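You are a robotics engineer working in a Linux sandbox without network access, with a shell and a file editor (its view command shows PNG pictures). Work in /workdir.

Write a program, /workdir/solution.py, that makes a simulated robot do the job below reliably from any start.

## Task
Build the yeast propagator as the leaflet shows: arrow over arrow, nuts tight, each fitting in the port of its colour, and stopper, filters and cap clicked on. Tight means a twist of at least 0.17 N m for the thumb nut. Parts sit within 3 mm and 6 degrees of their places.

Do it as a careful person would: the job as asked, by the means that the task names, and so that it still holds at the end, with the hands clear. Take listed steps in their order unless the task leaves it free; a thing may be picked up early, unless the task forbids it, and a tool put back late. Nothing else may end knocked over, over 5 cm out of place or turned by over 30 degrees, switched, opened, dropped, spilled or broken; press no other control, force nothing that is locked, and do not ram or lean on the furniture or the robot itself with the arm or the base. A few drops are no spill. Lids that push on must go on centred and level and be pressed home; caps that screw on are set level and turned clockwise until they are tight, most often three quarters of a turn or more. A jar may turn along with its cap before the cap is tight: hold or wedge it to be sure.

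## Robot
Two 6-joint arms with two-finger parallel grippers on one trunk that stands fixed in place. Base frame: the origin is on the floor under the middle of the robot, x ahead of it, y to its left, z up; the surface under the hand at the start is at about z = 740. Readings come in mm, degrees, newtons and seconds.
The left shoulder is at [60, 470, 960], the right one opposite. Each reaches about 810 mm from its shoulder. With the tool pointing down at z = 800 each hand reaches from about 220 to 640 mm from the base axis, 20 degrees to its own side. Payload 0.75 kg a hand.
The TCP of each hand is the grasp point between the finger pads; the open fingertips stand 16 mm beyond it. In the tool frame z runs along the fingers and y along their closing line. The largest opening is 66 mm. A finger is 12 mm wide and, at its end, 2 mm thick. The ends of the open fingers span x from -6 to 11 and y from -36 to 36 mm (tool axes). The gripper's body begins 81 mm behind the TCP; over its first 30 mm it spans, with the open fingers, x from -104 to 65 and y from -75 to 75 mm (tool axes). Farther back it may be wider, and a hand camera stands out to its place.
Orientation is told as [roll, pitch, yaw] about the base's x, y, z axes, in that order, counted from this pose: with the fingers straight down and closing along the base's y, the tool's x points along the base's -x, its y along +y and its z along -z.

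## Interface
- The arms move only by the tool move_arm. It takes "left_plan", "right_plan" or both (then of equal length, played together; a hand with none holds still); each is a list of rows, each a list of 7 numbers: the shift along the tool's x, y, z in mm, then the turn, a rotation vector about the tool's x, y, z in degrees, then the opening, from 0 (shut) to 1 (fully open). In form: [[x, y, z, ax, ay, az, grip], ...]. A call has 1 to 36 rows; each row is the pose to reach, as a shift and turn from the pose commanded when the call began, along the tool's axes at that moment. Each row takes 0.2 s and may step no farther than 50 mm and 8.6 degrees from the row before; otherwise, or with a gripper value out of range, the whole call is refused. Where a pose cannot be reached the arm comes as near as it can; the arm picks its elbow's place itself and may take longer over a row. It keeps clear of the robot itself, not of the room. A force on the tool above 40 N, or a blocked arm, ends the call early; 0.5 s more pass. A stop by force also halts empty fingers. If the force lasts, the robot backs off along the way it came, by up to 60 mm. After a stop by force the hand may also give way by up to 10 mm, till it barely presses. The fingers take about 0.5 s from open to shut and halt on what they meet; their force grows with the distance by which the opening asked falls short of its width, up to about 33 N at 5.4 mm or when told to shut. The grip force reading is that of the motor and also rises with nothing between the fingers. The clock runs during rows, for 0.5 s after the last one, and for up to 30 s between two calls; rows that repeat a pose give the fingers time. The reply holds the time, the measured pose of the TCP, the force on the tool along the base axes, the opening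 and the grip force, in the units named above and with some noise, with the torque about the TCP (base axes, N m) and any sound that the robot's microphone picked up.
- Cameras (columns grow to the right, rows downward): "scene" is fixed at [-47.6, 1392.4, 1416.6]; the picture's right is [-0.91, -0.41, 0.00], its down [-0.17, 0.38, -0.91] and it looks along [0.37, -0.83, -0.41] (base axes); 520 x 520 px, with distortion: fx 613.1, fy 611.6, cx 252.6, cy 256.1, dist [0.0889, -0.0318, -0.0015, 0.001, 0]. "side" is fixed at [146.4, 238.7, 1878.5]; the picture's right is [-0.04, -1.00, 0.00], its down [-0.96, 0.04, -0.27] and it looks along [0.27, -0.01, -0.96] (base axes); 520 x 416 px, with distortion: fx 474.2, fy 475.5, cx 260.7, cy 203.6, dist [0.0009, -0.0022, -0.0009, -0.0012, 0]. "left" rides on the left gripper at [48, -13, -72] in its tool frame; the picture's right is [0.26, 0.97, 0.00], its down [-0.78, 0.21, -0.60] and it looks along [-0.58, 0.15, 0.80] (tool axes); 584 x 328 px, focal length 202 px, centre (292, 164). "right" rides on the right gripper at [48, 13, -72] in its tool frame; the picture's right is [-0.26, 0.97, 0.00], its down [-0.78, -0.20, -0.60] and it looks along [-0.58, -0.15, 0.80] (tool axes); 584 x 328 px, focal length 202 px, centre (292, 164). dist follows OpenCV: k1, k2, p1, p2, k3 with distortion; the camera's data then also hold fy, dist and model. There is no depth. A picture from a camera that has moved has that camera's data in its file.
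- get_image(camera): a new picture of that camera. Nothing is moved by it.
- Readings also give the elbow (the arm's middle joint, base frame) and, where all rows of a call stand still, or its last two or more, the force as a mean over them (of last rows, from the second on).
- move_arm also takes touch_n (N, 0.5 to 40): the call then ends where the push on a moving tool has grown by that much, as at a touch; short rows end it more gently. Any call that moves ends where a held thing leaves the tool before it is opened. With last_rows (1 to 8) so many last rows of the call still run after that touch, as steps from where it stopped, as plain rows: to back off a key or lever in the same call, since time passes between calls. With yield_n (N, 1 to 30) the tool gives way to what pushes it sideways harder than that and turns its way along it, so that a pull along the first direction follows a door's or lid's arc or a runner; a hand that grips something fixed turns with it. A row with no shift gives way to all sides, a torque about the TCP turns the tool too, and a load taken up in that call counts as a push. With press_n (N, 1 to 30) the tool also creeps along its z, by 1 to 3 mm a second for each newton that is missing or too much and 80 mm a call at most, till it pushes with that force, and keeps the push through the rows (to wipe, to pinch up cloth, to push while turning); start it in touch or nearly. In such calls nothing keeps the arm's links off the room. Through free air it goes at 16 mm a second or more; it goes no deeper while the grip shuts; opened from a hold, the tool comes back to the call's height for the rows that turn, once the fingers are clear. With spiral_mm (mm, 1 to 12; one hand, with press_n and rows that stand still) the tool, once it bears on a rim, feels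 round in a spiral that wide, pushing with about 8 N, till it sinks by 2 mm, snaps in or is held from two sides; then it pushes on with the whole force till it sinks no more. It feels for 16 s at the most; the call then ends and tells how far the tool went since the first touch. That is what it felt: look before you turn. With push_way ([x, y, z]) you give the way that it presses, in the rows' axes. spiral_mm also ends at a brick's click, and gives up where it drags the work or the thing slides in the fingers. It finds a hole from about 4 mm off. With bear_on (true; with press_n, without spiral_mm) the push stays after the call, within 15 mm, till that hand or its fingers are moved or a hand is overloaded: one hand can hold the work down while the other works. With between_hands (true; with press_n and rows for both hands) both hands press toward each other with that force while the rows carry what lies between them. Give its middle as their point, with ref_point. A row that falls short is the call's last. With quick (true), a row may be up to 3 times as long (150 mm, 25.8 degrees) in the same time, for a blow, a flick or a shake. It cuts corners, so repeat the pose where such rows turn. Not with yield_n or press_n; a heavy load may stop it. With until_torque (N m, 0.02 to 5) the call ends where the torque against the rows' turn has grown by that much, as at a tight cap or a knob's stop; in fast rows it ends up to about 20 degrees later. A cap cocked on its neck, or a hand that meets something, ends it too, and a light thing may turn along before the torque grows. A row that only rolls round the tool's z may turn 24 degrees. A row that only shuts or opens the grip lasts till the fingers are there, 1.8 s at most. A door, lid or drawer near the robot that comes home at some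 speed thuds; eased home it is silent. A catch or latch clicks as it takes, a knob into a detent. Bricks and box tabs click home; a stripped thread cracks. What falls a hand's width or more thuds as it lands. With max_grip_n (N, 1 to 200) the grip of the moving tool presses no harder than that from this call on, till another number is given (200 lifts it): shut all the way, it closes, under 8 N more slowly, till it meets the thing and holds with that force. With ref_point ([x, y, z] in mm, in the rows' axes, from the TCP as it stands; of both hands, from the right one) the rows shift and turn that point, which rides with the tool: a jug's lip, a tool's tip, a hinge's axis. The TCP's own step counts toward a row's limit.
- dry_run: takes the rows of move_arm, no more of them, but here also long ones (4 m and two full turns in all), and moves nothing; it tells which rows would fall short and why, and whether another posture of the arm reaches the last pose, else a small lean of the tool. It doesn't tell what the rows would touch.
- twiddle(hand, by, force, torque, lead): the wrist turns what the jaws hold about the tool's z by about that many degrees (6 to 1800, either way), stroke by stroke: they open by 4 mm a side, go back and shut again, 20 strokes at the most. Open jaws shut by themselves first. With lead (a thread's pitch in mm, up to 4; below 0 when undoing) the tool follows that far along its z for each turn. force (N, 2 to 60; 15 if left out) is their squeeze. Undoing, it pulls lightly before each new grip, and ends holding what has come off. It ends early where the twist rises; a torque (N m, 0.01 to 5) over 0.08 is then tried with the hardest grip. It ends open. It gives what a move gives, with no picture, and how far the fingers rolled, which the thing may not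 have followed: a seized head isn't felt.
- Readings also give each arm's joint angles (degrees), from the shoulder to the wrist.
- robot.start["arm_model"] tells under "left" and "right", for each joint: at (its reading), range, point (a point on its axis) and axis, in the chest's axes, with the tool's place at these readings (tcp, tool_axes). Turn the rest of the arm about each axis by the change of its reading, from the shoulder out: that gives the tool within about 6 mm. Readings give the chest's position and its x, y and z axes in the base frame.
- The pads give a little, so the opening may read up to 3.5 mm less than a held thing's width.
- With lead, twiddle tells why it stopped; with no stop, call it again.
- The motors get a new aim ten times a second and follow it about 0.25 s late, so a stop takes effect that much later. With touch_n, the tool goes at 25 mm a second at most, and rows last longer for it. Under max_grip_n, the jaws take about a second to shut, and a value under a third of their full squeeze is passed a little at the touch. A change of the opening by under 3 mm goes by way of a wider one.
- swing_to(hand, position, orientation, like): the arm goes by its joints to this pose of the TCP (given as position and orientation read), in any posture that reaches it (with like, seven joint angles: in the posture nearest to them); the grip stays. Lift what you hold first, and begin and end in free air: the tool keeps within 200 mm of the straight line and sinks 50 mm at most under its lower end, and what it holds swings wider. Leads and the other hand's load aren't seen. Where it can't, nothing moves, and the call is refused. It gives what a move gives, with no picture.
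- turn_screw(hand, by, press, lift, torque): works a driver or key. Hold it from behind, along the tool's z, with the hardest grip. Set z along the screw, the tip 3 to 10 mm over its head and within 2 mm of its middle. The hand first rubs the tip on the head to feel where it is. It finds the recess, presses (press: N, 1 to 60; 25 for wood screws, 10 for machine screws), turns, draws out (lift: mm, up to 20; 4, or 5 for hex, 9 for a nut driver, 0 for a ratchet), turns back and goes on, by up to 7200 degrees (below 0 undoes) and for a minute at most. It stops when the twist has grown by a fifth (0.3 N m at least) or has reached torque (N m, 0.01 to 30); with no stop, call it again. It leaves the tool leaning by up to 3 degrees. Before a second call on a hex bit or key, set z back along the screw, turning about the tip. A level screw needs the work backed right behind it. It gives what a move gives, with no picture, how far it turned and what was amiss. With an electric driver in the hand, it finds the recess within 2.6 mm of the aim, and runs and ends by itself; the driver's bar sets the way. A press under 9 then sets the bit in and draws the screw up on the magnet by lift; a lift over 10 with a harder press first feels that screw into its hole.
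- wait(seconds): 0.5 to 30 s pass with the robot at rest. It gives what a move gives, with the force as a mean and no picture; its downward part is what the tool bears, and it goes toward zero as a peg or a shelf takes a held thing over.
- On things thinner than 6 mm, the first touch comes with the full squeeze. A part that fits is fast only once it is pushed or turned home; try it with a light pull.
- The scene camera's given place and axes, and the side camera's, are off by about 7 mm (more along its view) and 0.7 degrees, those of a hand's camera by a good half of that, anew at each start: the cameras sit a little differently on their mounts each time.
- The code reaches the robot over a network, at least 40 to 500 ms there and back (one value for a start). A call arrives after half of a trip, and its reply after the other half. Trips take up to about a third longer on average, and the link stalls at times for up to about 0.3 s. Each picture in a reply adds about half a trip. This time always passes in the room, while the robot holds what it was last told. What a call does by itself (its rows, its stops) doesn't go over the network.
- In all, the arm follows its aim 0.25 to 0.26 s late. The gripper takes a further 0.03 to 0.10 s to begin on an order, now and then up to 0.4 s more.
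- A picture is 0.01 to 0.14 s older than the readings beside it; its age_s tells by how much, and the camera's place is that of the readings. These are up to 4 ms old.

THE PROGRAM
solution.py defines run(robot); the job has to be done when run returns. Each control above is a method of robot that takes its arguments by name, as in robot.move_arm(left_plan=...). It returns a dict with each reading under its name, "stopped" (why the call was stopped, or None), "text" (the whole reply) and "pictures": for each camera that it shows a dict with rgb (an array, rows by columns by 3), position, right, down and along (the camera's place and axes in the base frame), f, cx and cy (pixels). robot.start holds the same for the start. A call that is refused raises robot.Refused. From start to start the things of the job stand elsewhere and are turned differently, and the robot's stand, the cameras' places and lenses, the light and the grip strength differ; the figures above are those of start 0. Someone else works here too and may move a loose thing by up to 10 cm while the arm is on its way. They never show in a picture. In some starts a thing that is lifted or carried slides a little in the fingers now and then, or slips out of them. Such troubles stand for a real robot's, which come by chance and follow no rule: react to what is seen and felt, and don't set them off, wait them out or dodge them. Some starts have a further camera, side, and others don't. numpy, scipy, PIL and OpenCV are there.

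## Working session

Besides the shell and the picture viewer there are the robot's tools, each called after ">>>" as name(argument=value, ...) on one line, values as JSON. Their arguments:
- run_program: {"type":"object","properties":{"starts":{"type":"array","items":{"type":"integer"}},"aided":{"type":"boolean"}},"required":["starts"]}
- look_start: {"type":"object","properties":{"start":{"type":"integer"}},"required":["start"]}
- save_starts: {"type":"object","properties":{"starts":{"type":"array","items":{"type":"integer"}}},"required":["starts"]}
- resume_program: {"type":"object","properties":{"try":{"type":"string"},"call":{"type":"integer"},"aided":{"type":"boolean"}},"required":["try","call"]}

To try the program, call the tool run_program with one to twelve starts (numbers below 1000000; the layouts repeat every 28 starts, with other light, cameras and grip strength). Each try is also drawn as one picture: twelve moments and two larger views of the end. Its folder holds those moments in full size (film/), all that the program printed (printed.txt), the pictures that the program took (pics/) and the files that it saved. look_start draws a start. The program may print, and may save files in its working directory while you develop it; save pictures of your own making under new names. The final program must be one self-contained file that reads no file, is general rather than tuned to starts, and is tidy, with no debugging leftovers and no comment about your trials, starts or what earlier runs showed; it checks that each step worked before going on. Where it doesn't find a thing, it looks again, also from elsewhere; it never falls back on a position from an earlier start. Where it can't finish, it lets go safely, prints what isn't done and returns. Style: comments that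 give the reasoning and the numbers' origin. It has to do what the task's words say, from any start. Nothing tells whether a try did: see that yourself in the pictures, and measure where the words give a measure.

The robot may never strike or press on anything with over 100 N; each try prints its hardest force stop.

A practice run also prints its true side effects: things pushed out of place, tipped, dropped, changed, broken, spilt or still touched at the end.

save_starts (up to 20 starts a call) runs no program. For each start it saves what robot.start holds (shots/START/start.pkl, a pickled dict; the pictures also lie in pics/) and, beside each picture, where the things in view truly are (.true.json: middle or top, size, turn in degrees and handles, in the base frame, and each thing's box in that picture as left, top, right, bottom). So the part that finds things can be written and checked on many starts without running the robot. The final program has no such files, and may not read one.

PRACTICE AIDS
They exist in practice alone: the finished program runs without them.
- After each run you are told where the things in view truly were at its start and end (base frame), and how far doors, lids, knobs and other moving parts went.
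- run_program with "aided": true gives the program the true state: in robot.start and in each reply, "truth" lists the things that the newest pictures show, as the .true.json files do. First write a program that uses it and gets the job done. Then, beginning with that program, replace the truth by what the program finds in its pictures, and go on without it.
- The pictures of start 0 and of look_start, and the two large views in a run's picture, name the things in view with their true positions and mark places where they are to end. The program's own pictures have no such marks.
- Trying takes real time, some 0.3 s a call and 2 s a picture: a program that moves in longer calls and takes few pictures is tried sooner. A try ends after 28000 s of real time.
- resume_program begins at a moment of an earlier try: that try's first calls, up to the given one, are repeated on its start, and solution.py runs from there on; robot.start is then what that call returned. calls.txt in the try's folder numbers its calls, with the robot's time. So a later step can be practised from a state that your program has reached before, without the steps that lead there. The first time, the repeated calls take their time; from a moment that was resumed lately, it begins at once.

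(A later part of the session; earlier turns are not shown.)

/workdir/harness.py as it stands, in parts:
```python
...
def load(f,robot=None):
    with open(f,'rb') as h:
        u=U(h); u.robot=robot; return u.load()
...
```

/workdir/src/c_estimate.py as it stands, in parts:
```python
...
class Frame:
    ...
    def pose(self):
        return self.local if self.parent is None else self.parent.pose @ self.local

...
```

```bash
cd /workdir; cat src/i_job.py; cat build.py; cat exp10.py; cat whole.py
```

```text
# ---------------------------------------------------------------------------- the job

class Step:
    """A part's seat on another part. mouth is the height over the seat at which the two first meet.
    At early the fingers can go no deeper, and the part slides the rest. pushes are the forces tried
    to send it home, fit is how far off the middle it may enter, top the height from which it comes."""

    def __init__(self, name, onto, at, mouth, yaw=0.0, early=0.0, pushes=(), fit=0.5, clicks=False, top=None):
        self.name, self.onto, self.seat, self.mouth = name, onto, pose(at, yaw * Z), mouth
        self.early, self.pushes, self.fit, self.clicks = early, pushes, fit, clicks
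        self.drop = (top or mouth + 15) - early


# A nut slides 5.7 mm down its stud and meets the plate 6 turns (and mm) later. From there its
# twist rises by 0.01 N m a degree. The weakest grip slips at about 0.24 N m.
FREE_TURNS, SNUG, TIGHT, AMPLY_TIGHT = 5.5, 0.08, 0.17, 0.26
BODY = (Step('vessel', 'stand', 34 * Z, 11, fit=0.7, top=135),
        Step('baffle cage', 'stand', 39 * Z, 100, yaw=45, fit=1.0),
        Step('impeller 1', 'baffle cage', 12 * Z, 66, yaw=-15, early=16),
        Step('impeller 2', 'baffle cage', 40 * Z, 38, yaw=-15),
        Step('gasket', 'stand', 131 * Z, 12, early=4, fit=0.7),
        Step('head plate', 'stand', 143.8 * Z, 16.5))
NUTS = tuple(Step(f'nut {k + 1}', 'stand', stud + 154.3 * Z, 5.7, pushes=(4,)) for k, stud in enumerate(STUDS))
SLIDES, CLICKS = dict(pushes=(5, 10), fit=0.7), dict(pushes=(8, 14, 20, 28), clicks=True)
FITTINGS = (Step('stopper', 'head plate', PORTS['black'] + 3 * Z, 11, **CLICKS),
            Step('sample pipe', 'head plate', PORTS['yellow'] - 84.5 * Z, 98, **SLIDES),
            Step('air pipe', 'head plate', PORTS['white'] - 84.5 * Z, 98, **SLIDES),
            Step('temperature probe', 'head plate', PORTS['green'] - 81.5 * Z, 95, **SLIDES),
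            Step('oxygen probe', 'head plate', PORTS['blue'] - 81.5 * Z, 95, **SLIDES),
            Step('acidity probe', 'head plate', PORTS['red'] - 81.5 * Z, 95, **SLIDES),
            Step('condenser', 'head plate', 6 * Z, 22, **SLIDES),
            Step('cap', 'sample pipe', 120 * Z, 11, **CLICKS),
            Step('air filter', 'air pipe', 120 * Z, 11, **CLICKS),
            Step('exhaust filter', 'condenser', 72.4 * Z, 11, **CLICKS))
ROLLING, SWINGING = Hold(16, 9, 25, (0,), rolling=True), Hold(17, 8, 25, (20, 30))


class Job(Hands):
    """The leaflet's steps, each with its checks."""

    def __init__(self, robot):
        super().__init__(robot)
        self.done, self.passed = [], None
        self.turns = {step.name: 0.0 for step in NUTS}
        self.idle = {step.name: [] for step in NUTS}    # what the twist reads while a nut runs freely

    def relays(self, thing, lift):
        """How either hand could take a part just to pass it on: cost, tool pose, arm and hold."""
        if thing.shape in CHAINS:
            firsts = (self.left, LEFT_FIRST[thing.shape]), (self.right, CHAINS[thing.shape][0])
            more = (90, 105) if thing.parent is None else ()    # these reach farther for one that lies
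            return [(*self.choose(arm, thing, hold, lift, more_tilts=more), arm, hold) for arm, hold in firsts]
        hold, flat = HOLDS[thing.shape], FLAT if thing.shape.size < 40 else ()
        return [(*self.choose(arm, thing, hold, lift, self.free_spot(thing), 45, flat), arm, hold) for arm in self.both]

    def fetch(self, step, aside):
        """Takes a part with the left hand so that it can go straight to its seat. If that is awkward,
        or it shall only go aside, either hand takes it in whatever way it can."""
        thing, left, right = self.parts[step.name], self.left, self.right
        hold, aside = HOLDS[thing.shape], aside or lean(thing.pose) > 30
        lift = RACK_TOP + 12 - thing.local[2, 3] if thing.parent is self.parts['rack'] else 45
        seat = self.parts[step.onto].pose @ shifted(step.seat, step.early * Z)
        if norm(thing.middle - right.pose[:3, 3]) < 330 or thing.middle[1] < 100:
            self.park(right)
        options = [] if aside else [(*self.choose(left, thing, hold, lift, seat, step.drop), left, hold, False)]
        if aside or options[0][0] > (20 if thing is self.passed else 8):
            self.park(left)
            options += [(*relay, True) for relay in self.relays(thing, lift)]
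        cost, tool, arm, hold, passing = min(options, key=lambda option: option[0] + 4 * option[4])
        if cost > 30:       # the gripper would stand some millimetres inside another thing
            raise Trouble(f'neither hand gets at the {thing.name}')
        arm.passing = passing
        self.take(arm, thing, hold, tool, lift)

    def pass_on(self, arm):
        thing = arm.held
        if thing.shape in CHAINS:
            self.hand_over(arm)
        else:
            self.set_down(arm)
        self.passed = thing

    def check_both(self, thing, parent):
        """Has both cameras measure the held part against the one that it goes onto."""
        if self.look(self.both, thing, parent, self.stand) < MATCH:
            raise Trouble(f'the {thing.name} does not show in the fingers')

    def enter(self, step, seat):
        """Brings the held part just over the mouth and dips it in. The arm stops within about half a
        millimetre, so a part may land on the rim; then it is lifted and tried a little aside."""
        def inside(depth):
            """Whether the part is in by half of depth, and not just tipped with one side on the rim."""
            off = self.offset(thing, parent, seat)
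            sole = carry(off, thing.shape.skin[thing.shape.skin[:, 2] < 1])
            return max(off[2, 3], sole[:, 2].max() - 1) < step.mouth - depth / 2

        def dips(depth):
            arm.hop(arm.nearby(self.over(arm, parent, aim, step.mouth - depth)))
            log('PECK' if depth < 5 else 'DIP', thing.name, touches, (thing.pose - parent.pose @ seat)[:2, 3], self.offset(thing, parent, seat)[2, 3] - step.mouth, 'lean', lean(self.offset(thing, parent, seat)), 'F', self.reply['left_wrist_force'][2])  # DEBUG
            # The readings alone do not tell if it has slid up in the fingers instead.
            return inside(depth) and self.look(self.both, thing) > MATCH and inside(depth)

        arm, thing, parent = self.left, self.parts[step.name], self.parts[step.onto]
        self.travel(arm, self.over(arm, parent, seat, step.mouth + 25))
        self.watch(max(150, (parent.pose @ seat)[2, 3] + step.mouth + 10 - TABLE))
        self.check_both(thing, parent)
        for touches in range(20):
            if touches % 2 == 0:
                arm.come_down(self.over(arm, parent, seat, step.mouth + 6))
                self.check_both(thing, parent)
            aim = shifted(seat, polar(0.35 * max(touches - 1, 0) ** 0.5, 137.5 * touches))     # an even spiral
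            arm.settle(self.over(arm, parent, aim, step.mouth + 2.5), step.fit, 1.5)
            if dips(4) and (step.mouth - step.early < 30 or dips(14)):
                return
        raise Trouble(f'the {thing.name} does not enter')

    def insert(self, step):
        """Lowers the held part onto its seat, presses it home and lets go."""
        arm, thing, parent = self.left, self.parts[step.name], self.parts[step.onto]
        seat = self.turned_seat(arm, parent, [shifted(step.seat, step.early * Z)], step.drop)
        seat, clicks = shifted(seat, -step.early * Z), self.clicks
        self.enter(step, seat)
        if step.pushes:
            arm.move(self.over(arm, parent, seat, -2), 8, learn=False)
        else:       # a loose part goes down in hops that correct each other, so as to end in the middle
            start, end = self.offset(thing, parent, seat)[2, 3], step.early or -1.5
            for height in np.linspace(start, end, 2 + int((start - end) / 20))[1:]:
                arm.hop(arm.nearby(self.over(arm, parent, seat, height)), 0.5)
        for _ in range(4 * (thing.shape is VESSEL)):    # its play adds to that of all that sits in it
            self.report(thing, parent, seat)  # DEBUG
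            off = self.offset(thing, parent, seat)[:3, 3]
            if norm(off[:2]) > 0.7:
                arm.come_down(self.over(arm, parent, seat, off[2] - 0.5))
        self.report(thing, parent, seat)  # DEBUG
        for force in step.pushes:
            home = self.clicks > clicks if step.clicks else self.offset(thing, parent, seat)[2, 3] < 2
            if home and thing.shape is not NUT:
                break
            arm.press(force, thing.pose[:3, 3])
            self.report(thing, parent, seat)  # DEBUG
        self.let_go(arm, parent, 40)
        self.check_seat(thing, parent, seat)
        if step.clicks and self.clicks == clicks:
            raise Trouble(f'the {thing.name} has not clicked')
        self.done.append(step.name)

    def check_seat(self, thing, parent, seat):
        """Looks whether a part that has been let go sits in its place, from farther off if need be."""
        for play in (spread(2, 3, 2, 5), spread(6, 8, 3, 15), spread(6, 8, 3, 15)):
            thing.attach(parent, spread(0.5, 2, 1, 1.5), parent.pose @ seat)
            thing.play = play
            share = self.look(self.both, thing)
            self.report(thing, parent, seat)  # DEBUG
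            off, thing.play = self.offset(thing, parent, seat), spread(1, 0, 1, 1)
            if share > MATCH and norm(off[:3, 3]) < 3 and lean(off) < 4:
                return
            self.left.move(self.raised(self.left, self.left.pose, self.left.pose[2, 3] + 20))
        if share < MATCH:
            self.lose(thing)
        raise Trouble(f'the {thing.name} does not sit in its place')

    def mount(self, step, aside=False):
        """Gets a part onto its seat, or only aside to a free spot, from wherever it is now."""
        thing, parent = self.parts[step.name], self.parts[step.onto]
        for _ in range(10):
            lost = [t for t in (self.stand, thing.parent, thing) if isinstance(t, Thing) and t not in self.world.things]
            if step.name in self.done or aside and thing is self.passed:
                return
            if thing in lost[:1]:
                self.search(thing, [(parent, step.seat)] + self.slots.get(thing, []))
                if thing.parent is parent and not step.clicks and abs(self.offset(thing, parent, step.seat)[2, 3]) < 3:
                    self.done.append(step.name)
            elif lost:
                self.search(lost[0])
            elif thing is self.right.held:
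                self.pass_on(self.right)
            elif thing is self.left.held and self.left.passing:
                self.pass_on(self.left)
            elif thing is self.left.held:
                self.insert(step)
            else:
                self.fetch(step, aside)
            keep(self, step.name)  # DEBUG
        raise Trouble(f'the {thing.name} does not get to the left hand')

    def boxed_in(self):
        """Plays the job through in the mind, to see which small parts the rest would bar the way to."""
        if self.done: return []  # DEBUG
        state, steps = self.world.state(), []
        for step in BODY + NUTS + FITTINGS:
            thing, parent = self.parts[step.name], self.parts[step.onto]
            if thing.parent is None and thing.shape.size < 40 and min(way[0] for way in self.relays(thing, 45)) > 9:
                steps.append(step)
            thing.attach(parent, spread(), parent.pose @ step.seat)
        self.world.restore(state)
        return steps

    # ------------------------------------------------------------------------ the nuts

    def stroke(self, nut):
        """Tool poses, 5 degrees apart, of the widest clockwise stroke round a nut."""
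        arm, points, runs = self.left, self.obstacles(self.left, skip=[nut]), []
        upright = placed(nut.parent.pose, nut.pose[:3, 3])
        middle = arm.azimuth(nut.middle) - turn_of(upright)[2]
        for hold, span in ((ROLLING, 150), (SWINGING, 80)):
            for tilt in hold.tilts:
                tools = [upright @ hold.tool(middle - k, tilt) for k in range(-span, span + 1, 5)]
                runs += [list(run) for fits, run in itertools.groupby(
                    tools, lambda T: arm.reaches(T, 18) and self.clearance(arm, T, hold.opening, points) > 3) if fits]
        if max(map(len, runs), default=0) < 8:
            raise Trouble(f'the hand has no room to turn {nut.name}')
        return max(runs, key=len)

    def reach_nut(self, nut):
        """Brings the open fingers round a nut, to the start of a stroke. Gives the stroke."""
        arm = self.left
        arm.opening = SWINGING.opening
        self.travel(arm, shifted(self.stroke(nut)[0], 25 * Z))
        if self.look([arm], nut, self.stand) < MATCH:
            raise Trouble(f'{nut.name} does not show on its stud')
        self.report(nut, self.stand, placed(nut.local, (*nut.local[:2, 3], 149)))  # DEBUG
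        tools = self.stroke(nut)
        arm.settle(tools[0], 1.0, 1.5)
        return tools

    def turn(self, path):
        """Turns the gripped nut along a path of the tool. Gives the twist that the wrist reads."""
        arm = self.left
        torque = arm.follow(path, learn=False, rest=2, quick=True)['left_wrist_torque']
        # Only the part about the tool's own axis is free of the large joints' friction.
        return np.dot(torque, arm.pose[:3, 2]) / arm.pose[2, 2]

    def run_down(self, step):
        """Spins a nut down its stud until it is half a turn short of the plate."""
        arm, nut = self.left, self.parts[step.name]
        self.park(self.right)
        tools, height = self.reach_nut(nut), nut.local[2, 3]
        skip = 4 if len(tools) > 40 else 3
        log('stroke', nut.name, len(tools) * 5, lean(tools[0]))  # DEBUG
        while (count := min(len(tools) - 1, round((FREE_TURNS - self.turns[nut.name]) * 72))) > 0:
            picks = np.linspace(0, count, count // skip + 2).round().astype(int)
            sunk = height - nut.local[2, 3]
            arm.grip(0)
            self.turns[nut.name] += count / 72
            nut.local = shifted(nut.local, -count / 72 * Z)
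            # The hand aims 1.5 mm low, since the thread only takes under a light push.
            self.idle[nut.name].append(self.turn([shifted(tools[k], -(sunk + k / 72 + 1.5) * Z) for k in picks[1:]]))
            arm.grip(SWINGING.opening, rest=2)
            if count == len(tools) - 1:
                arm.follow([shifted(tools[k], -(sunk + count / 72) * Z) for k in picks[-2::-1]], learn=False, quick=True)
        log('idle', np.array(self.idle[nut.name]))  # DEBUG
        arm.move(shifted(arm.pose, 25 * Z), 15)

    def tighten(self, step, wanted):
        """Turns a nut, a little at a time, until it resists with the wanted twist or the fingers keep
        slipping beyond the twist that counts as tight. Gives the angle that this took."""
        arm, nut = self.left, self.parts[step.name]
        tools, idle = self.reach_nut(nut), np.median(self.idle[nut.name])
        twists, pace = [], 3 if wanted < TIGHT else 2
        while True:
            arm.grip(0, rest=4)
            start = arm.pose - tools[0]
            for k in range(pace, len(tools), pace):
                twists.append(self.turn([tools[k]]) - idle)
                # A stroke's first reading is spoilt by the joints' friction, which has just changed sides.
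                held = k > pace and (twists[-1] > wanted or sum(twist > TIGHT for twist in twists[-8:]) >= 4)
                # Slipping fingers roll along the nut, and would drag the stand with them.
                if held or norm((arm.pose - tools[k] - start)[:2, 3]) > 3.5:
                    break
            arm.grip(SWINGING.opening, rest=2)
            if held or len(twists) * pace * 5 > 2500:
                break
            arm.follow(tools[k::-3] + tools[:1], learn=False, quick=True)
        log('TIGHTEN', nut.name, wanted, np.round(100 * np.array(twists)).astype(int))  # DEBUG
        arm.move(shifted(arm.pose, 25 * Z), 15)
        if not held:
            raise Trouble(f'{nut.name} does not get tight')
        return len(twists) * pace * 5

    def fasten(self):
        """Puts the nuts on and tightens them by turns, since one alone would lever the plate up."""
        for step in NUTS:
            self.persist(self.mount, step)
            if self.turns[step.name] < FREE_TURNS - 0.01:
                self.persist(self.run_down, step)
                keep(self, 'run down')  # DEBUG
        for wanted in (SNUG, AMPLY_TIGHT):
            for step in NUTS:
                self.persist(self.tighten, step, wanted)
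        # One nut may take the load off another, so it goes round until none of them gives any more.
        for _ in range(3):
            if max([self.persist(self.tighten, step, AMPLY_TIGHT) for step in NUTS]) <= 70:
                self.done.append('tightening')
                keep(self, 'tight')  # DEBUG
                return
        raise Trouble('the nuts do not stay tight')

    def build(self):
        for name, _ in LOOSE:
            if name not in self.done and self.parts[name] not in self.world.things:
                self.persist(self.search, self.parts[name])
        for step in self.boxed_in():
            self.persist(self.mount, step, True)
        for step in BODY:
            self.persist(self.mount, step)
        hidden = [self.parts[step.name] for step in BODY[1:4]]      # under the plate from now on
        self.world.things = [t for t in self.world.things if t not in hidden]
        if 'tightening' not in self.done:
            self.fasten()
        for step in FITTINGS:
            self.persist(self.mount, step)
        self.park(self.right)
        self.park(self.left)

    def give_up(self, trouble):
        """Puts down what the hands hold, takes them out of the way and tells what is left to do."""
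        for arm, action in itertools.product(self.both, (self.set_down, self.lower, self.park)):
            try:
                if arm.held or action == self.park:
                    self.persist(action, arm)
            except (Trouble, self.robot.Refused) as further:
                print(f'While clearing up: {further}')
        steps = [step.name for step in BODY + NUTS] + ['tightening'] + [step.name for step in FITTINGS]
        print(f'Stopped, since {trouble}. Not done:', ', '.join(name for name in steps if name not in self.done))


def run(robot):
    job = Job(robot)
    try:
        job.persist(job.survey)
        keep(job, 'survey')  # DEBUG
        job.build()
        print('The propagator is built.')
    except (Trouble, robot.Refused) as trouble:
        job.give_up(trouble)
import glob,sys
def source(): return ''.join(open(f).read() for f in sorted(glob.glob('/workdir/src/[a-z]_*.py')))
def final(): return ''.join(l for l in source().splitlines(True) if '# DEBUG' not in l)
if __name__=='__main__':
    open('/workdir/core.py','w').write(source())
    if 'final' in sys.argv: open('/workdir/solution.py','w').write(final())
"""practice only: drops parts on purpose and lets the program recover them"""
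import core as c, numpy as np
from core import *
def truth(job,word):
    for r in job.robot.calls[::-1][:60]:
        for t in r[3].get('truth') or []:
            if word in t['name']: c.log('TRUTH',r[0],t['name'],t['centre'],t.get('yaw'),t.get('tilt')); return
    c.log('TRUTH none')
def drop(job,arm,step,rng):
    thing=arm.held; stand=job.stand.pose[:3,3]
    for _ in range(200):
        u=rng.uniform(0,.7); p=np.array([340,0,0])*(1-u)+u*stand+rng.normal(0,30,3); p[2]=TABLE+rng.uniform(90,200)
        if norm(p[:2]-stand[:2])<112: continue
        grip=inverse(thing.local); hd=arm.azimuth(p)
        T=pose(p)@spin(Z,hd-heading_of(grip))@spin(X,rng.normal(0,3))@grip
        if arm.reaches(T) and job.clearance(arm,T,OPEN,job.obstacles(arm),thing)>20: break
    job.persist(job.travel,arm,T); c.log('DROP',thing.name,thing.pose[:3,3]); arm.grip(arm.width+14)
    job.call('wait',seconds=2); job.lose(thing); arm.held=None; job.persist(job.rise,arm)
def get(job,step):
    class Got(Exception): pass
    def stop(job,step): raise Got
    old=Job.insert; Job.insert=stop
    try: job.persist(job.mount,step)
    except Got: return True
    except (Trouble,job.robot.Refused) as t:
        c.log('FAILED',step.name,t); print('FAILED',step.name,t)
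        for arm in job.both:
            if arm.held: job.persist(job.lower,arm)
            job.persist(job.park,arm)
    finally: Job.insert=old
def first(job,step,aside):
    thing=job.parts[step.name]
    lost=[t for t in (thing.parent,thing) if isinstance(t,Thing) and t not in job.world.things]
    if lost: job.search(lost[0])
    job.fetch(step,aside)
def main(robot,job):
    job=Job(robot); job.persist(job.survey); rng=np.random.default_rng(int(job.stand.pose[0,3]*1000))
    for k in (0,1,4,5): job.persist(job.mount,BODY[k])
    job.world.things.remove(job.parts['baffle cage'])
    c.keep(job,'body')
    for step in rng.permutation(FITTINGS[1:7])[:3]:
        try:
            job.persist(first,job,step,False); arm=job.left if job.left.held else job.right
            for k in range(2):
                drop(job,arm,step,rng); ok=get(job,step); arm=job.left; c.log('RESULT',step.name,ok); truth(job,step.name.replace('condenser','exhaust condenser'))
                if not ok: break
            else: job.persist(job.mount,step)
        except (Trouble,robot.Refused) as t: c.log('FAILED2',t); print('FAILED2',t)
    small=[NUTS[0],FITTINGS[0],*FITTINGS[7:],BODY[2]]
    for step in rng.permutation(small)[:4]:
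        try:
            thing=job.parts[step.name]; job.persist(first,job,step,True); arm=job.left if job.left.held else job.right
            drop(job,arm,step,rng); last=thing.pose[:3,3]; arm=job.left if last[1]>60 else job.right
            views=job.scan(arm,[hand(last*(1,1,0)-polar(50,h,-1000),h) for h in arm.azimuth(last)+np.array([-60,0,60])])
            word={'nut 1':'thumb nut','impeller 1':'impeller'}.get(step.name,step.name)
            ts=[t for r in robot.calls[-8:] for t in r[3].get('truth') or [] if word in t['name'] and all(norm(np.array(t['centre'][:2])-k.middle[:2])>8 for k in job.world.things if k.shape is thing.shape)]
            c.log('SMALL',step.name,ts[-1:]); 
            if not ts or ts[-1]['centre'][2]>700:
                p=np.array(ts[-1]['centre'],float) if ts else last; arm=job.left if p[1]>60 else job.right
                views+=job.scan(arm,[hand(p*(1,1,0)-polar(15,h,-830),h,10) for h in arm.azimuth(p)+np.array([-70,0,70])])
                job.world.things.append(thing); thing.attach(None,spread(),pose((*p[:2],TABLE)))
            c.keep(job,(views,(thing,ts[-1:])))
        except (Trouble,robot.Refused) as t: c.log('FAILED3',t); print('FAILED3',t)
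import sys; sys.path.insert(0,'/workdir')
import harness, exp4
def run(robot): harness.run(robot,exp4.main)
```

```bash
cd /workdir; ls runs/044_start52 | head -30; cat lg; cat harness.py; for s in 52 53 54 55 56 57 58 59 60 62; do echo "== $s"; grep -hE "DROP|RESULT|TRUTH|FAILED|SMALL" runs/044_start$s/log.txt | cut -c1-220; done
```

```text
calls.pkl
calls.txt
film
film.png
log.txt
pics
printed.txt
snap
solution.py
#!/bin/bash
# lg run [from] [to] : compact log
f=$(ls -d /workdir/runs/$1*/ | head -1)log.txt
awk -v a=${2:-0} -v b=${3:-99999} '($1+0>=a && $1+0<=b) || ($1+0==0 && b==99999)' $f | sed -E "s/ sd \[[^]]*\]//; s/follow (.)[a-z]* \[[^]]*\]/\1/; ${M:+#}s/ way \[[^]]*\] miss \[[^]]*\]//" | sed -E 's/\[ +/[/g; s/  +/ /g; s/ \]/]/g; s/([0-9]\.[0-9])0/\1/g; s/([ [-])0\./\1./g' | cut -c1-${W:-200}
"""Development wrapper: logs, snapshots and checkpoints around core."""
import os,sys,io,pickle,time,traceback,json,types
os.environ.setdefault('OMP_NUM_THREADS','1')
import numpy as np, cv2
import core as c
cv2.setNumThreads(1)
np.set_printoptions(precision=2,suppress=True,linewidth=220)
def names():
    d={id(v):k for k,v in vars(c).items() if isinstance(v,c.Shape)}
    return d
class P(pickle.Pickler):
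    N=None
    def persistent_id(s,o):
        if isinstance(o,c.Shape): return ('shape',names()[id(o)])
        if isinstance(o,c.Hold):
            for s_,ch in c.CHAINS.items():
                if o in ch: return ('hold',names()[id(s_)],ch.index(o))
        if isinstance(o,Proxy): return ('robot',)
        if isinstance(o,np.ndarray) and o.ndim==3 and o.shape[0]>200 and o.shape[2]==3:
            return ('png',cv2.imencode('.png',o)[1].tobytes()) if o.dtype==np.uint8 else ('none',)
class U(pickle.Unpickler):
    robot=None
    def persistent_load(s,p):
        if p[0]=='shape': return getattr(c,p[1])
        if p[0]=='hold': return c.CHAINS[getattr(c,p[1])][p[2]]
        if p[0]=='robot': return s.robot
        if p[0]=='png': return cv2.imdecode(np.frombuffer(p[1],np.uint8),cv2.IMREAD_UNCHANGED)
def dump(o,f):
    with open(f,'wb') as h: P(h).dump(o)
def load(f,robot=None):
    with open(f,'rb') as h:
        u=U(h); u.robot=robot; return u.load()
def fmt(a):
    if isinstance(a,(float,np.floating)): return f'{a:.2f}'
    if isinstance(a,(list,tuple)): return '['+' '.join(map(fmt,a))+']'
    return str(a)
class Proxy:
    def __init__(s,robot,n=0):
        s.r=robot; s.n=n; s.start=robot.start; s.Refused=robot.Refused; s.f=open('log.txt','a'); s.t=0; s.calls=[]; s.t0=time.time()
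    def log(s,*a): s.f.write(f'{s.n:4d} '+' '.join(map(fmt,a))+'\n'); s.f.flush()
    def __getattr__(s,name):
        def call(**kw):
            try: o=getattr(s.r,name)(**kw)
            except s.Refused as e:
                s.log('REFUSED',name,e); raise
            s.n+=1; s.t=o.get('t',s.t)
            s.calls.append((s.n,name,kw,dict({k:v for k,v in o.items() if k!='pictures'},real=time.time()-s.t0,cpu=time.process_time())))
            extra=[l for l in o.get('text','').split('\n') if l and not l.startswith(('stops so far','t:','left_','right_','chest','left joints','right joints'))] if name!='get_image' else []
            if extra: s.log('TEXT',name,' | '.join(extra)[:400])
            return o
        return call
def run(robot,main,resume=None):
    os.makedirs('snap',exist_ok=True)
    px=Proxy(robot,resume[-1] if resume else 0)
    c.log=px.log
    def keep(rig,what):
        if isinstance(what,str):
            px.log('CHECKPOINT',what,'t',px.t,'real',round(time.time()-px.t0)); dump(rig,f'snap/ck{px.n:04d}.pkl')
        else: dump((rig,what),f'snap/{px.n:04d}.pkl')
    c.keep=keep
    f=resume and f'/workdir/runs/{resume[0]}/snap/ck{resume[1]:04d}.pkl'
    job=load(f,px) if resume and os.path.exists(f) else None
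    try: main(px,job)
    except Exception:
        px.log(traceback.format_exc()); print(traceback.format_exc()[-90:])
    finally:
        px.log('END t',px.t,'real',round(time.time()-px.t0)); pickle.dump(px.calls,open('calls.pkl','wb'))
== 52
 199 DROP air pipe [469.5   99.57 851.69]
 259 RESULT air pipe True
 259 TRUTH 259 air pipe [342.00 2.00 894.00] 103.00 1
 260 DROP air pipe [491.44  77.96 918.63]
 341 RESULT air pipe True
 341 TRUTH 341 air pipe [347.00 -1.00 897.00] -148.00 1
 381 DROP sample pipe [475.17  99.08 900.47]
 408 FAILED sample pipe neither hand gets at the sample pipe
 408 RESULT sample pipe None
 408 TRUTH 408 sample pipe [492.00 57.00 747.00] 17.00 86
 422 DROP acidity probe [338.88  21.32 884.73]
 573 FAILED acidity probe the fingers closed to 0.2 mm on the acidity probe
 584 RESULT acidity probe None
 584 TRUTH 584 acidity probe [424.00 16.00 748.00] -145.00 88
 661 FAILED3 the fingers closed to 10.5 mm on the cap
 742 FAILED3 the fingers closed to 33.6 mm on the air filter
 768 FAILED3 neither hand gets at the exhaust filter
 781 DROP impeller 1 [406.47 133.03 903.86]
 790 SMALL impeller 1 [{'name': 'impeller', 'centre': [405.0, 134.0, 754.0], 'size': [50.0, 44.0, 28.0], 'yaw': -134.0, 'tilt': 0, 'foot_top_z': [740.0, 768.0]}]
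== 53
 226 DROP sample pipe [407.73   4.92 909.57]
 298 RESULT sample pipe True
 298 TRUTH 298 sample pipe [303.00 -36.00 937.00] 164.00 1
 299 DROP sample pipe [385.71  56.52 933.84]
 364 RESULT sample pipe True
 364 TRUTH 364 sample pipe [304.00 -37.00 937.00] -135.00 1
 416 DROP condenser [372.9   40.75 921.8 ]
 481 RESULT condenser True
 481 TRUTH 481 exhaust condenser [339.00 4.00 903.00] 17.00 3
 482 DROP condenser [386.34  19.32 921.2 ]
 529 RESULT condenser True
 529 TRUTH 529 exhaust condenser [337.00 1.00 946.00] 88.00 0
 567 DROP air pipe [372.94  17.85 924.31]
 625 RESULT air pipe True
 625 TRUTH 625 air pipe [301.00 -37.00 936.00] 0.00 0
 626 DROP air pipe [352.65  36.67 934.38]
 717 FAILED air pipe the left arm was stopped: out of reach
 718 RESULT air pipe None
 718 TRUTH 718 air pipe [292.00 -11.00 747.00] -27.00 86
 730 DROP impeller 1 [358.08 -13.21 897.48]
 739 SMALL impeller 1 [{'name': 'impeller', 'centre': [388.0, -42.0, 756.0], 'size': [50.0, 44.0, 28.0], 'yaw': 174.0, 'tilt': 130, 'foot_top_z': [722.0, 790.0]}]
 758 DROP exhaust filter [345.46 -12.1  831.24]
 767 SMALL exhaust filter []
 784 DROP nut 1 [329.41   0.9  928.9 ]
 793 SMALL nut 1 [{'name': 'thumb nut', 'centre': [276.0, -49.0, 12.0], 'size': [25.0, 25.0, 24.0], 'yaw': -8.0, 'tilt': 180, 'foot_top_z': [0.0, 24.0]}]
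 816 DROP air filter [383.8   14.8  915.39]
 825 SMALL air filter []
== 54
 198 DROP oxygen probe [310.41  17.63 847.26]
 262 RESULT oxygen probe True
 262 TRUTH 262 oxygen probe [299.00 -2.00 892.00] 157.00 0
 263 DROP oxygen probe [360.04 -11.51 836.41]
 294 FAILED oxygen probe neither hand gets at the oxygen probe
 294 RESULT oxygen probe None
 294 TRUTH 294 oxygen probe [433.00 2.00 748.00] 102.00 88
 306 DROP sample pipe [397.1   56.79 921.3 ]
 334 FAILED sample pipe neither hand gets at the sample pipe
 334 RESULT sample pipe None
 334 TRUTH 334 sample pipe [301.00 -95.00 747.00] 155.00 86
 347 DROP condenser [340.26  17.36 896.98]
 379 FAILED condenser neither hand gets at the condenser
 379 RESULT condenser None
 379 TRUTH 379 exhaust condenser [383.00 78.00 753.00] -37.00 90
 391 DROP air filter [396.6   -4.37 891.16]
 400 SMALL air filter []
 419 DROP stopper [364.51 -37.33 915.64]
 428 SMALL stopper []
 445 DROP exhaust filter [388.93  -4.75 845.77]
 454 SMALL exhaust filter []
 471 DROP cap [358.23  19.37 873.7 ]
 480 SMALL cap []
== 55
 212 DROP temperature probe [356.94  44.39 841.96]
 509 FAILED temperature probe the temperature probe is nowhere to be seen
 510 RESULT temperature probe None
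 510 TRUTH 510 temperature probe [116.00 140.00 54.00] 41.00 88
 523 DROP condenser [372.14  17.98 856.32]
 553 FAILED condenser neither hand gets at the condenser
 553 RESULT condenser None
 553 TRUTH 553 exhaust condenser [441.00 -2.00 753.00] 98.00 90
 569 DROP air pipe [368.11   0.55 890.15]
 729 FAILED air pipe neither hand gets at the air pipe
 730 RESULT air pipe None
 730 TRUTH 730 air pipe [273.00 -10.00 747.00] 55.00 86
 740 DROP stopper [406.86  54.4  849.6 ]
 749 SMALL stopper []
 770 DROP impeller 1 [369.75 -22.21 920.28]
 779 SMALL impeller 1 [{'name': 'impeller', 'centre': [369.0, -21.0, 754.0], 'size': [50.0, 44.0, 28.0], 'yaw': -125.0, 'tilt': 0, 'foot_top_z': [740.0, 768.0]}]
 798 DROP exhaust filter [403.92  37.38 906.89]
 807 SMALL exhaust filter []
 826 DROP nut 1 [395.7   -7.02 845.02]
 835 SMALL nut 1 [{'name': 'thumb nut', 'centre': [324.0, -20.0, 752.0], 'size': [25.0, 25.0, 24.0], 'yaw': -171.0, 'tilt': 90, 'foot_top_z': [738.0, 767.0]}]
== 56
 187 DROP sample pipe [363.46  22.51 883.53]
 484 FAILED sample pipe the sample pipe is nowhere to be seen
 485 RESULT sample pipe None
 485 TRUTH 485 sample pipe [168.00 -38.00 53.00] -37.00 87
 498 DROP temperature probe [416.56  85.14 870.42]
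 796 FAILED temperature probe the temperature probe is nowhere to be seen
 797 RESULT temperature probe None
 797 TRUTH 797 temperature probe [408.00 80.00 807.00] -43.00 0
 809 DROP acidity probe [379.56  63.87 877.3 ]
 868 RESULT acidity probe True
 868 TRUTH 868 acidity probe [333.00 -5.00 893.00] -175.00 1
 869 DROP acidity probe [426.65 106.12 892.12]
 930 RESULT acidity probe True
 930 TRUTH 930 acidity probe [332.00 -5.00 892.00] 32.00 1
 966 DROP exhaust filter [419.64   0.89 908.99]
 975 SMALL exhaust filter []
1004 DROP impeller 1 [316.19  21.12 892.73]
1013 SMALL impeller 1 [{'name': 'impeller', 'centre': [330.0, -111.0, 754.0], 'size': [50.0, 44.0, 28.0], 'yaw': -89.0, 'tilt': 0, 'foot_top_z': [740.0, 768.0]}]
1032 DROP stopper [326.33  20.22 850.14]
1041 SMALL stopper []
1078 DROP cap [330.14  -1.8  908.03]
1087 SMALL cap []
== 57
 195 DROP sample pipe [460.21  39.82 912.21]
 246 RESULT sample pipe True
 246 TRUTH 246 sample pipe [338.00 2.00 893.00] -14.00 2
 247 DROP sample pipe [335.42  43.57 935.95]
 541 FAILED sample pipe the sample pipe is nowhere to be seen
 542 RESULT sample pipe None
 542 TRUTH 542 sample pipe [287.00 3.00 32.00] 68.00 63
 555 DROP oxygen probe [433.32 214.02 832.12]
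 627 RESULT oxygen probe True
 627 TRUTH 627 oxygen probe [334.00 4.00 891.00] -3.00 1
 628 DROP oxygen probe [352.38  18.97 911.62]
 926 FAILED oxygen probe the oxygen probe is nowhere to be seen
 927 RESULT oxygen probe None
 927 TRUTH 927 oxygen probe [264.00 27.00 748.00] 99.00 88
 940 DROP air pipe [355.74  26.08 861.55]
1098 FAILED air pipe the left arm was stopped: out of reach
1100 RESULT air pipe None
1100 TRUTH 1100 air pipe [306.00 20.00 747.00] -75.00 86
1112 DROP stopper [341.35  12.47 905.29]
1121 SMALL stopper []
1161 DROP nut 1 [405.73 116.66 924.48]
1170 SMALL nut 1 [{'name': 'thumb nut', 'centre': [308.0, 325.0, 752.0], 'size': [25.0, 25.0, 24.0], 'yaw': 74.0, 'tilt': 180, 'foot_top_z': [740.0, 764.0]}]
1187 DROP exhaust filter [429.5  166.01 880.76]
1196 SMALL exhaust filter []
1213 DROP air filter [437.81 186.14 874.23]
1222 SMALL air filter []
== 58
 193 DROP sample pipe [350.73  14.42 858.72]
 270 RESULT sample pipe True
 270 TRUTH 270 sample pipe [300.00 3.00 893.00] 5.00 1
 271 DROP sample pipe [444.97   1.06 918.81]
 344 RESULT sample pipe True
 344 TRUTH 344 sample pipe [306.00 1.00 897.00] -165.00 1
 388 DROP air pipe [392.26  69.55 884.91]
 468 FAILED air pipe the right arm was stopped: out of reach
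 469 RESULT air pipe None
 469 TRUTH 469 air pipe [334.00 7.00 747.00] -109.00 86
 486 DROP condenser [387.77  28.95 866.95]
 731 FAILED condenser the condenser is nowhere to be seen
 732 RESULT condenser None
 732 TRUTH 732 exhaust condenser [437.00 -136.00 753.00] -43.00 90
 796 DROP air filter [379.98 -37.44 868.02]
 805 SMALL air filter []
 822 DROP cap [372.69   5.22 832.22]
 831 SMALL cap []
 848 DROP stopper [406.87  38.44 872.51]
 857 SMALL stopper []
 876 DROP impeller 1 [338.07  18.35 884.57]
 885 SMALL impeller 1 [{'name': 'impeller', 'centre': [338.0, 18.0, 754.0], 'size': [50.0, 44.0, 28.0], 'yaw': -120.0, 'tilt': 0, 'foot_top_z': [740.0, 768.0]}]
== 59
 203 DROP air pipe [403.62  53.07 857.78]
 260 RESULT air pipe True
 260 TRUTH 260 air pipe [339.00 2.00 894.00] -13.00 3
 261 DROP air pipe [429.76 137.52 837.25]
 317 RESULT air pipe True
 317 TRUTH 317 air pipe [335.00 1.00 895.00] 23.00 0
 362 DROP sample pipe [374.2   72.42 925.33]
 391 FAILED sample pipe neither hand gets at the sample pipe
 392 RESULT sample pipe None
 392 TRUTH 392 sample pipe [402.00 125.00 747.00] -28.00 86
 404 DROP acidity probe [494.15 129.74 890.4 ]
 430 FAILED acidity probe neither hand gets at the acidity probe
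 431 RESULT acidity probe None
 431 TRUTH 431 acidity probe [511.00 132.00 771.00] 150.00 67
 443 DROP impeller 1 [408.81  85.29 901.61]
 452 SMALL impeller 1 [{'name': 'impeller', 'centre': [429.0, 72.0, 754.0], 'size': [50.0, 44.0, 28.0], 'yaw': -64.0, 'tilt': 0, 'foot_top_z': [740.0, 768.0]}]
 473 DROP nut 1 [375.18  27.2  879.92]
 483 SMALL nut 1 [{'name': 'thumb nut', 'centre': [373.0, 25.0, 752.0], 'size': [25.0, 25.0, 24.0], 'yaw': 37.0, 'tilt': 0, 'foot_top_z': [740.0, 764.0]}]
 500 DROP cap [324.03 -43.32 937.17]
 509 SMALL cap []
 528 DROP stopper [324.31   6.04 904.87]
 537 SMALL stopper []
== 60
 185 DROP condenser [415.01 123.18 877.55]
 245 RESULT condenser True
 245 TRUTH 245 exhaust condenser [335.00 7.00 903.00] -19.00 1
 246 DROP condenser [393.64  57.61 886.46]
 309 RESULT condenser True
 309 TRUTH 309 exhaust condenser [334.00 3.00 900.00] 104.00 1
 346 DROP oxygen probe [358.37  69.45 840.83]
 426 FAILED oxygen probe the left arm was stopped: out of reach
 429 RESULT oxygen probe None
 429 TRUTH 429 oxygen probe [303.00 109.00 748.00] -124.00 88
 444 DROP temperature probe [337.11  70.99 850.43]
 741 FAILED temperature probe the temperature probe is nowhere to be seen
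 742 RESULT temperature probe None
 742 TRUTH 742 temperature probe [332.00 74.00 807.00] -47.00 0
 814 DROP air filter [399.52 135.01 860.21]
 824 SMALL air filter []
 843 DROP impeller 1 [336.07   5.99 861.65]
 852 SMALL impeller 1 [{'name': 'impeller', 'centre': [329.0, 21.0, 754.0], 'size': [50.0, 44.0, 28.0], 'yaw': -70.0, 'tilt': 0, 'foot_top_z': [740.0, 768.0]}]
 871 DROP cap [392.27   2.74 869.11]
 880 SMALL cap []
 903 DROP nut 1 [361.    16.3  923.92]
 913 SMALL nut 1 [{'name': 'thumb nut', 'centre': [472.0, 51.0, 752.0], 'size': [25.0, 25.0, 24.0], 'yaw': 18.0, 'tilt': 86, 'foot_top_z': [736.0, 769.0]}]
== 62
 213 DROP oxygen probe [402.87  67.33 862.51]
 244 FAILED oxygen probe neither hand gets at the oxygen probe
 244 RESULT oxygen probe None
 244 TRUTH 244 oxygen probe [470.00 83.00 748.00] 121.00 88
 259 DROP temperature probe [406.26  70.95 870.74]
 557 FAILED temperature probe the temperature probe is nowhere to be seen
 558 RESULT temperature probe None
 558 TRUTH 558 temperature probe [410.00 71.00 807.00] -109.00 0
 573 DROP condenser [443.27 130.08 883.45]
 642 FAILED condenser neither hand gets at the condenser
 643 RESULT condenser None
 643 TRUTH 643 exhaust condenser [509.00 119.00 753.00] 91.00 90
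 663 DROP exhaust filter [353.71   4.72 928.59]
 673 SMALL exhaust filter []
 749 FAILED3 the air filter is not where it was
 762 DROP stopper [351.25  52.6  883.55]
 771 SMALL stopper []
 790 DROP nut 1 [340.41  43.81 913.59]
 799 SMALL nut 1 [{'name': 'thumb nut', 'centre': [297.0, 81.0, 752.0], 'size': [25.0, 25.0, 24.0], 'yaw': 129.0, 'tilt': 86, 'foot_top_z': [739.0, 765.0]}]
```

```bash
cd /workdir; W=260 ./lg 044_start53 626 720 | grep -v "^ *[0-9]* look" | head -70; echo; W=260 ./lg 044_start58 388 440 | head -60
```

```text
 626 l off [2.73 .87 -.56] F [4.4 -6.4 1.6]
 626 DROP air pipe [352.65 36.67 934.38]
 627 TEXT move_arm heard: thud, thud
 629 l off [.43 -.13 2.52] F [-2.7 2.5 -2.5]
 629 travel left 0 20 50
 630 l off [2.32 .64 2.42] F [3.6 .9 2.4]
 630 travel right 0 20 50
 632 r off [-.13 -.14 -.47] F [-3.8 -7.0 -6.9]
 633 travel right 0 20 50
 634 r off [-.16 .37 .01] F [4.2 4.9 4.7]
 635 locate air pipe [[1.23 .59] [.96 .65]]
 635 CHECKPOINT air pipe t 927.1 real 672
 635 travel right 0 20 50
 636 r off [-.32 -.23 -2.13] F [3.7 3.1 2.9]
 636 choose left air pipe [2.09 3.76 8.13 3.04]
 636 choose right air pipe [2.0 2.3 2.8 3.71]
 636 travel right 0 20 50
 637 r off [-.76 1.29 -.63] F [-2.9 -5.7 1.3]
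 638 TROUBLE Trouble('the air pipe is not where it was')
 640 l off [1.43 .29 -.2] F [-3.4 -1.3 -2.7]
 641 r off [.25 . -.96] F [.6 .6 -3.3]
 641 travel right 0 20 50
 642 r off [-1.02 -.48 -.67] F [.8 6.6 .1]
 643 travel right 0 20 50
 644 r off [-.82 1.52 .84] F [2.0 7.1 .5]
 645 travel right 0 20 50
 646 r off [1.28 -.39 -.13] F [-2.5 -6.2 -2.2]
 647 locate air pipe [[1.32 .84]]
 647 CHECKPOINT air pipe t 952.0 real 687
 647 travel right 0 20 50
 648 r off [-1.29 -2.13 .43] F [4.4 1.7 3.2]
 648 choose left air pipe [1.81 2.3 3.72 3.51]
 648 choose right air pipe [3.84 4.14 4.64 5.54 7.05]
 648 travel left 0 20 22
 649 l off [-2.49 -.33 -1.56] F [-2.7 9.7 .2]
 650 travel left 0 9 11
 651 l off [1.99 1.08 -.65] F [.8 -2.0 2.0]
 654 down left off [4.26 -.91 4.71] [-.37 .51 -.22] F [.7 .5 8.8] run [-.8 1.23 .9 2.21 -2.24 -2.] [-.6 -. -15.] [.1 -2.1 -.2]
 655 REFUSED swing_to it found no way there; nothing moved
 656 l off [1.18 1.57 5.32] F [-1.4 8.3 10.7]
 656 down left off [1.18 1.57 5.32] [.24 .58 -.82] F [-1.4 8.3 10.7] run [-.8 1.23 .9 2.21 -2.24 -2.] [-.6 -. -15.] [.1 -2.1 -.2]
 657 REFUSED swing_to it found no way there; nothing moved
 658 TEXT move_arm left hand out of reach, approached as far as the arm can: row 6 (row 6: the arm would meet the robot's body; short by 3.0 mm and 1.0 degrees)
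 658 TROUBLE Trouble('the left arm was stopped: out of reach')
 660 l off [-4.96 -.29 -2.95] F [-.9 -.2 -3.2]
 661 r off [-.29 -.13 -.9] F [-1.5 .0 -2.8]
 661 travel left 0 20 45
 662 l off [-14.32 .07 -4.3] F [3.9 .9 1.8]
 662 choose left air pipe [1.81 2.36 3.89 3.5]
 662 choose right air pipe [3.85 4.15 4.65 5.55 7.06]
 662 travel left 0 20 22
 663 l off [-6.55 -3.91 -4.19] F [-3.3 10.5 .4]
 664 travel left 0 9 11
 665 l off [-2.57 -1.04 -3.72] F [.2 -1.4 1.8]
 667 REFUSED swing_to it found no way there; nothing moved
 668 l off [3.88 -1.48 4.92] F [1.5 -1.1 10.5]
 668 down left off [3.92 -1.49 4.95] [-.46 -.03 -.04] F [1.5 -1.1 10.5] run [-.8 1.23 .9 2.21 -2.24 -2.] [-.6 -. -15.] [.1 -2.1 -.2]
 669 REFUSED swing_to it found no way there; nothing moved
 670 l off [. 1.27 4.89] F [-1.4 9.6 9.7]
 670 down left off [.03 1.26 4.91] [.23 .73 -.33] F [-1.4 9.6 9.7] run [-.8 1.23 .9 2.21 -2.24 -2.] [-.6 -. -15.] [.1 -2.1 -.2]
 671 REFUSED swing_to it found no way there; nothing moved
 672 TEXT move_arm left hand out of reach, approached as far as the arm can: row 7 (row 7: the arm would meet the robot's body; short by 3.0 mm and 1.0 degrees)
 672 TROUBLE Trouble('the left arm was stopped: out of reach')
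 674 l off [-4.2 -.71 -.61] F [.0 -.9 -2.9]
 675 r off [-.1 -.11 1.] F [-3.8 -.9 -3.5]
 675 travel left 0 20 45
 676 l off [-17.55 -1.86 2.1] F [3.9 .5 1.9]
 676 choose left air pipe [1.8 2.33 3.85 3.49]
 676 choose right air pipe [3.85 4.15 4.65 5.56 7.06]
 676 travel left 0 20 25

 388 r off [-.19 -1.43 -1.74] F [1.1 .7 2.8]
 388 DROP air pipe [392.26 69.55 884.91]
 389 TEXT move_arm heard: thud
 391 r off [.69 .11 2.62] F [-.7 1.0 -3.8]
 391 travel right 0 20 50
 392 r off [.24 -.82 2.64] F [-3.1 -5.6 .2]
 395 r off [1.41 1.28 -2.8] F [-3.0 -5.3 -1.2]
 396 travel right 0 20 50
 397 r off [.1 -.93 -3.37] F [7.1 11.8 2.7]
 398 travel right 0 20 50
 399 r off [.82 .74 -3.03] F [-6.5 -8.6 -4.9]
 400 locate air pipe [[1.55 .62] [1.33 .73]]
 400 CHECKPOINT air pipe t 624.6 real 475
 400 travel right 0 20 50
 401 r off [.57 .2 .33] F [4.1 2.5 2.7]
 401 choose left air pipe [3.29 3.59 4.09 5.0 6.51]
 401 choose right air pipe [2.49 2.79 3.29 4.2]
 401 travel right 0 20 49
 402 r off [-2.41 2.15 -.81] F [-2.4 -7.2 .7]
 403 moved air pipe .49 .63 [1.07 6.99 .] [-. . 1.05]
 403 look r air pipe:0.63 nut 3:0.28
 403 travel right 0 9 11
 404 r off [-1.93 2.15 -1.15] F [-3.1 -7.4 1.7]
 405 look r air pipe:0.67 nut 3:0.34
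 406 REFUSED swing_to it found no way there; nothing moved
 407 r off [1.86 .82 3.74] F [1.9 3.9 6.7]
 407 down right off [1.9 .82 3.78] [.55 .73 -.17] F [1.9 3.9 6.7] run [.8 1.36 .9 -2.67 -2.35 2.64] [-.6 . -15.] [-.1 -2. .1]
 408 REFUSED swing_to it found no way there; nothing moved
 409 TEXT move_arm right hand out of reach, approached as far as the arm can: row 6 (row 6: the arm would meet the robot's body; short by 4.0 mm and .0 degrees)
 409 TROUBLE Trouble('the right arm was stopped: out of reach')
 411 l off [.82 -.24 1.] F [-3.1 -1.7 -3.1]
 412 r off [-1.93 .77 3.03] F [.0 1.2 -3.4]
 412 travel right 0 20 50
 413 r off [-3.57 .02 .12] F [3.5 2.8 .8]
 413 choose left air pipe [3.28 3.57 4.07 4.98 6.49]
 413 choose right air pipe [2.51 2.81 3.31 4.22]
 413 travel right 0 20 50
 414 r off [-3.05 2.43 4.15] F [-2.2 -6.6 1.0]
 415 look r air pipe:0.63 nut 3:0.19
 415 travel right 0 9 11
 416 r off [1.07 -1.66 2.28] F [1.3 1.4 2.3]
 417 look r air pipe:0.61 nut 3:0.25
 418 REFUSED swing_to it found no way there; nothing moved
 419 TEXT move_arm right hand out of reach, approached as far as the arm can: row 6 (row 6: the arm would meet the robot's body; short by 3.0 mm and 1.0 degrees)
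 419 TROUBLE Trouble('the right arm was stopped: out of reach')
 421 l off [.21 .26 -.1] F [-2.3 -1.2 -4.0]
 422 r off [-1.05 1.66 -1.75] F [.5 1.1 -2.5]
 422 travel right 0 20 50
 423 r off [-2.36 1.56 .46] F [3.6 2.6 2.0]
 423 choose left air pipe [3.28 3.58 4.08 4.99 6.49]
 423 choose right air pipe [2.51 2.81 3.31 4.22]
 423 travel right 0 20 50
 424 r off [-1.04 2.17 .07] F [-2.3 -6.9 1.7]
 425 look r air pipe:0.7 nut 3:0.26
 425 travel right 0 9 11
 426 r off [1.8 1.43 .64] F [.1 1.1 2.5]
 427 look r air pipe:0.67 nut 3:0.23
 428 REFUSED swing_to it found no way there; nothing moved
 429 r off [2.45 -.65 4.01] F [-.6 -2.5 5.2]
 429 down right off [2.49 -.65 4.05] [.06 .77 -.38] F [-.6 -2.5 5.2] run [.8 1.35 .9 -2.66 -2.35 2.64] [-.6 . -15.] [-.1 -2. .1]
```

```bash
cd /workdir; cat > t50.py <<'E'
import pickle,glob,numpy as np,core as c,re
from scipy.spatial.transform import Rotation
np.set_printoptions(precision=0,suppress=True,linewidth=200)
for f in sorted(glob.glob('runs/04[34]_start*/calls.pkl')):
    calls=pickle.load(open(f,'rb')); last=None
    for n,name,kw,r in calls:
        if "robot's body" in r.get('text',''):
            side='left' if 'left hand out' in r['text'] else 'right'
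            T=c.pose(r[side+'_position']); T[:3,:3]=Rotation.from_euler('xyz',r[side+'_orientation'],degrees=True).as_matrix(); T=T@c.DOWN
            w=T[:3,3]-200*T[:3,2]
            if last is None or np.linalg.norm(w-last)>15: print(f[5:16],n,side,'tcp',T[:3,3],'wrist',w,'elbow',r[side+'_elbow'],'q',np.array(r[side+'_joint angles']))
            last=w
E
python t50.py; python - <<'E'
import pickle
s=pickle.load(open('/workdir/shots/0/start.pkl','rb'))
print(s.keys()); print(s['text'][:1500]); print(s['arm_model'])
E
```

```text
044_start53 658 left tcp [255. -36. 762.] wrist [239. -64. 959.] elbow [151.9, 197.2, 1071.2] q [ 72.  58.   0.  54.  -7.  74. -66.]
044_start57 1049 left tcp [268.  10. 769.] wrist [219. -11. 962.] elbow [138.4, 227.4, 1125.8] q [ 72.  46.   0.  78. -18.  59. -90.]
044_start58 409 right tcp [288.  18. 762.] wrist [250.  26. 958.] elbow [158.6, -217.1, 1102.8] q [ 69.  51.   0.  68. -13.  60. -86.]
044_start60 366 left tcp [273. 137. 764.] wrist [235. 153. 960.] elbow [148.9, 305.7, 1200.4] q [  61.   26.    0.  118.  -16.   28. -147.]
dict_keys(['stopped', 'text', 't', 'left_position', 'left_orientation', 'left_wrist_force', 'left_wrist_torque', 'left_grip_width', 'left_grasp_force', 'left_joint angles', 'left_elbow', 'right_position', 'right_orientation', 'right_wrist_force', 'right_wrist_torque', 'right_grip_width', 'right_grasp_force', 'right_joint angles', 'right_elbow', 'chest position', 'chest axes', 'pictures', 'arm_model'])
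t: 0.0
left_position: [286.2, 209.0, 1124.6]
left_orientation: [0.7, 0.5, 0.0]
left_wrist_force: [0.1, 0.6, 0.3]
left_wrist_torque: [-0.01, 0.0, -0.01]
left_grip_width: 65.8
left_grasp_force: 0.1
left_joint angles: [49.1, -0.9, 0.0, 78.7, 0.0, 103.0, 49.0]
left_elbow: [97.0, 425.2, 1261.5]
right_position: [335.7, -108.2, 1001.7]
right_orientation: [-0.8, 0.4, 0.3]
right_wrist_force: [-0.8, 0.4, -0.6]
right_wrist_torque: [0.03, -0.03, -0.02]
right_grip_width: 65.9
right_grasp_force: 0.0
right_joint angles: [52.7, 20.0, 0.0, 73.8, -0.1, 87.1, 52.4]
right_elbow: [155.4, -344.5, 1220.8]
chest position: [-0.1, -0.1, 959.9]
chest axes: [[1.0, 0.0, 0.0], [0.0, 1.0, 0.0], [0.0, 0.0, 1.0]]
{'left': {'at': [49.11, -0.89, 0.0, 78.72, -0.01, 103.02, 49.01], 'range': [[-175.0, 175.0], [-104.0, 70.0], [0.0, 0.0], [2.0, 178.0], [-175.0, 175.0], [-105.0, 126.0], [-175.0, 175.0]], 'point': [[60.0, 470.0, -48.0], [60.0, 470.0, 0.0], [60.0, 470.0, 0.0], [95.9, 428.5, 300.9], [223.9, 280.7, 343.0], [287.9, 206.8, 364.1], [286.9, 208.0, 259.4]], 'axis': [[0.0, 0.0, -1.0], [0.7559, 0.6546, 0.0], [0.0, 0.0, 0.0], [0.7559, 0.6546, 0.0], [-0.6399, 0.739, -0.2108], [0.7559, 0.6547, 0.0002], [0.0096, -0.0114, 0.9999]], 'slides': [False, False, False, False, False, False, False], 'tcp': [286.1, 209.1, 164.4], 'tool_axes': [[-1.0, 0.0008, 0.0088], [0.0009, 0.9999, 0.0114], [-0.0088, 0.0114, -0.9999]]}, 'right': {'at': [52.75, 20.04, 0.0, 73.79, -0.14, 87.11, 52.4], 'range': [[-175.0, 175.0], [-104.0, 70.0], [0.0, 0.0], [2.0, 178.0], [-175.0, 175.0], [-105.0, 126.0], [-175.0, 175.0]], 'point': [[60.0, -470.0, -48.1], [60.0, -470.0, 0.0], [60.0, -470.0, 0.0], [156.1, -343.6, 261.4], [276.9, -184.8, 248.1], [337.3, -105.4, 241.4], [336.5, -106.9, 136.7]], 'axis': [[0.0, 0.0, 1.0], [-0.796, 0.6053, 0.0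], [0.0, 0.0, 0.0], [-0.796, 0.6053, 0.0], [0.604, 0.7942, -0.0668], [-0.7961, 0.6052, -0.0025], [-0.0079, -0.0145, -0.9999]], 'slides': [False, False, False, False, False, False, False], 'tcp': [335.8, -108.3, 41.7], 'tool_axes': [[-1.0, -0.0054, 0.0072], [-0.0055, 0.9999, -0.0145], [-0.0071, -0.0145, -0.9999]]}}
```

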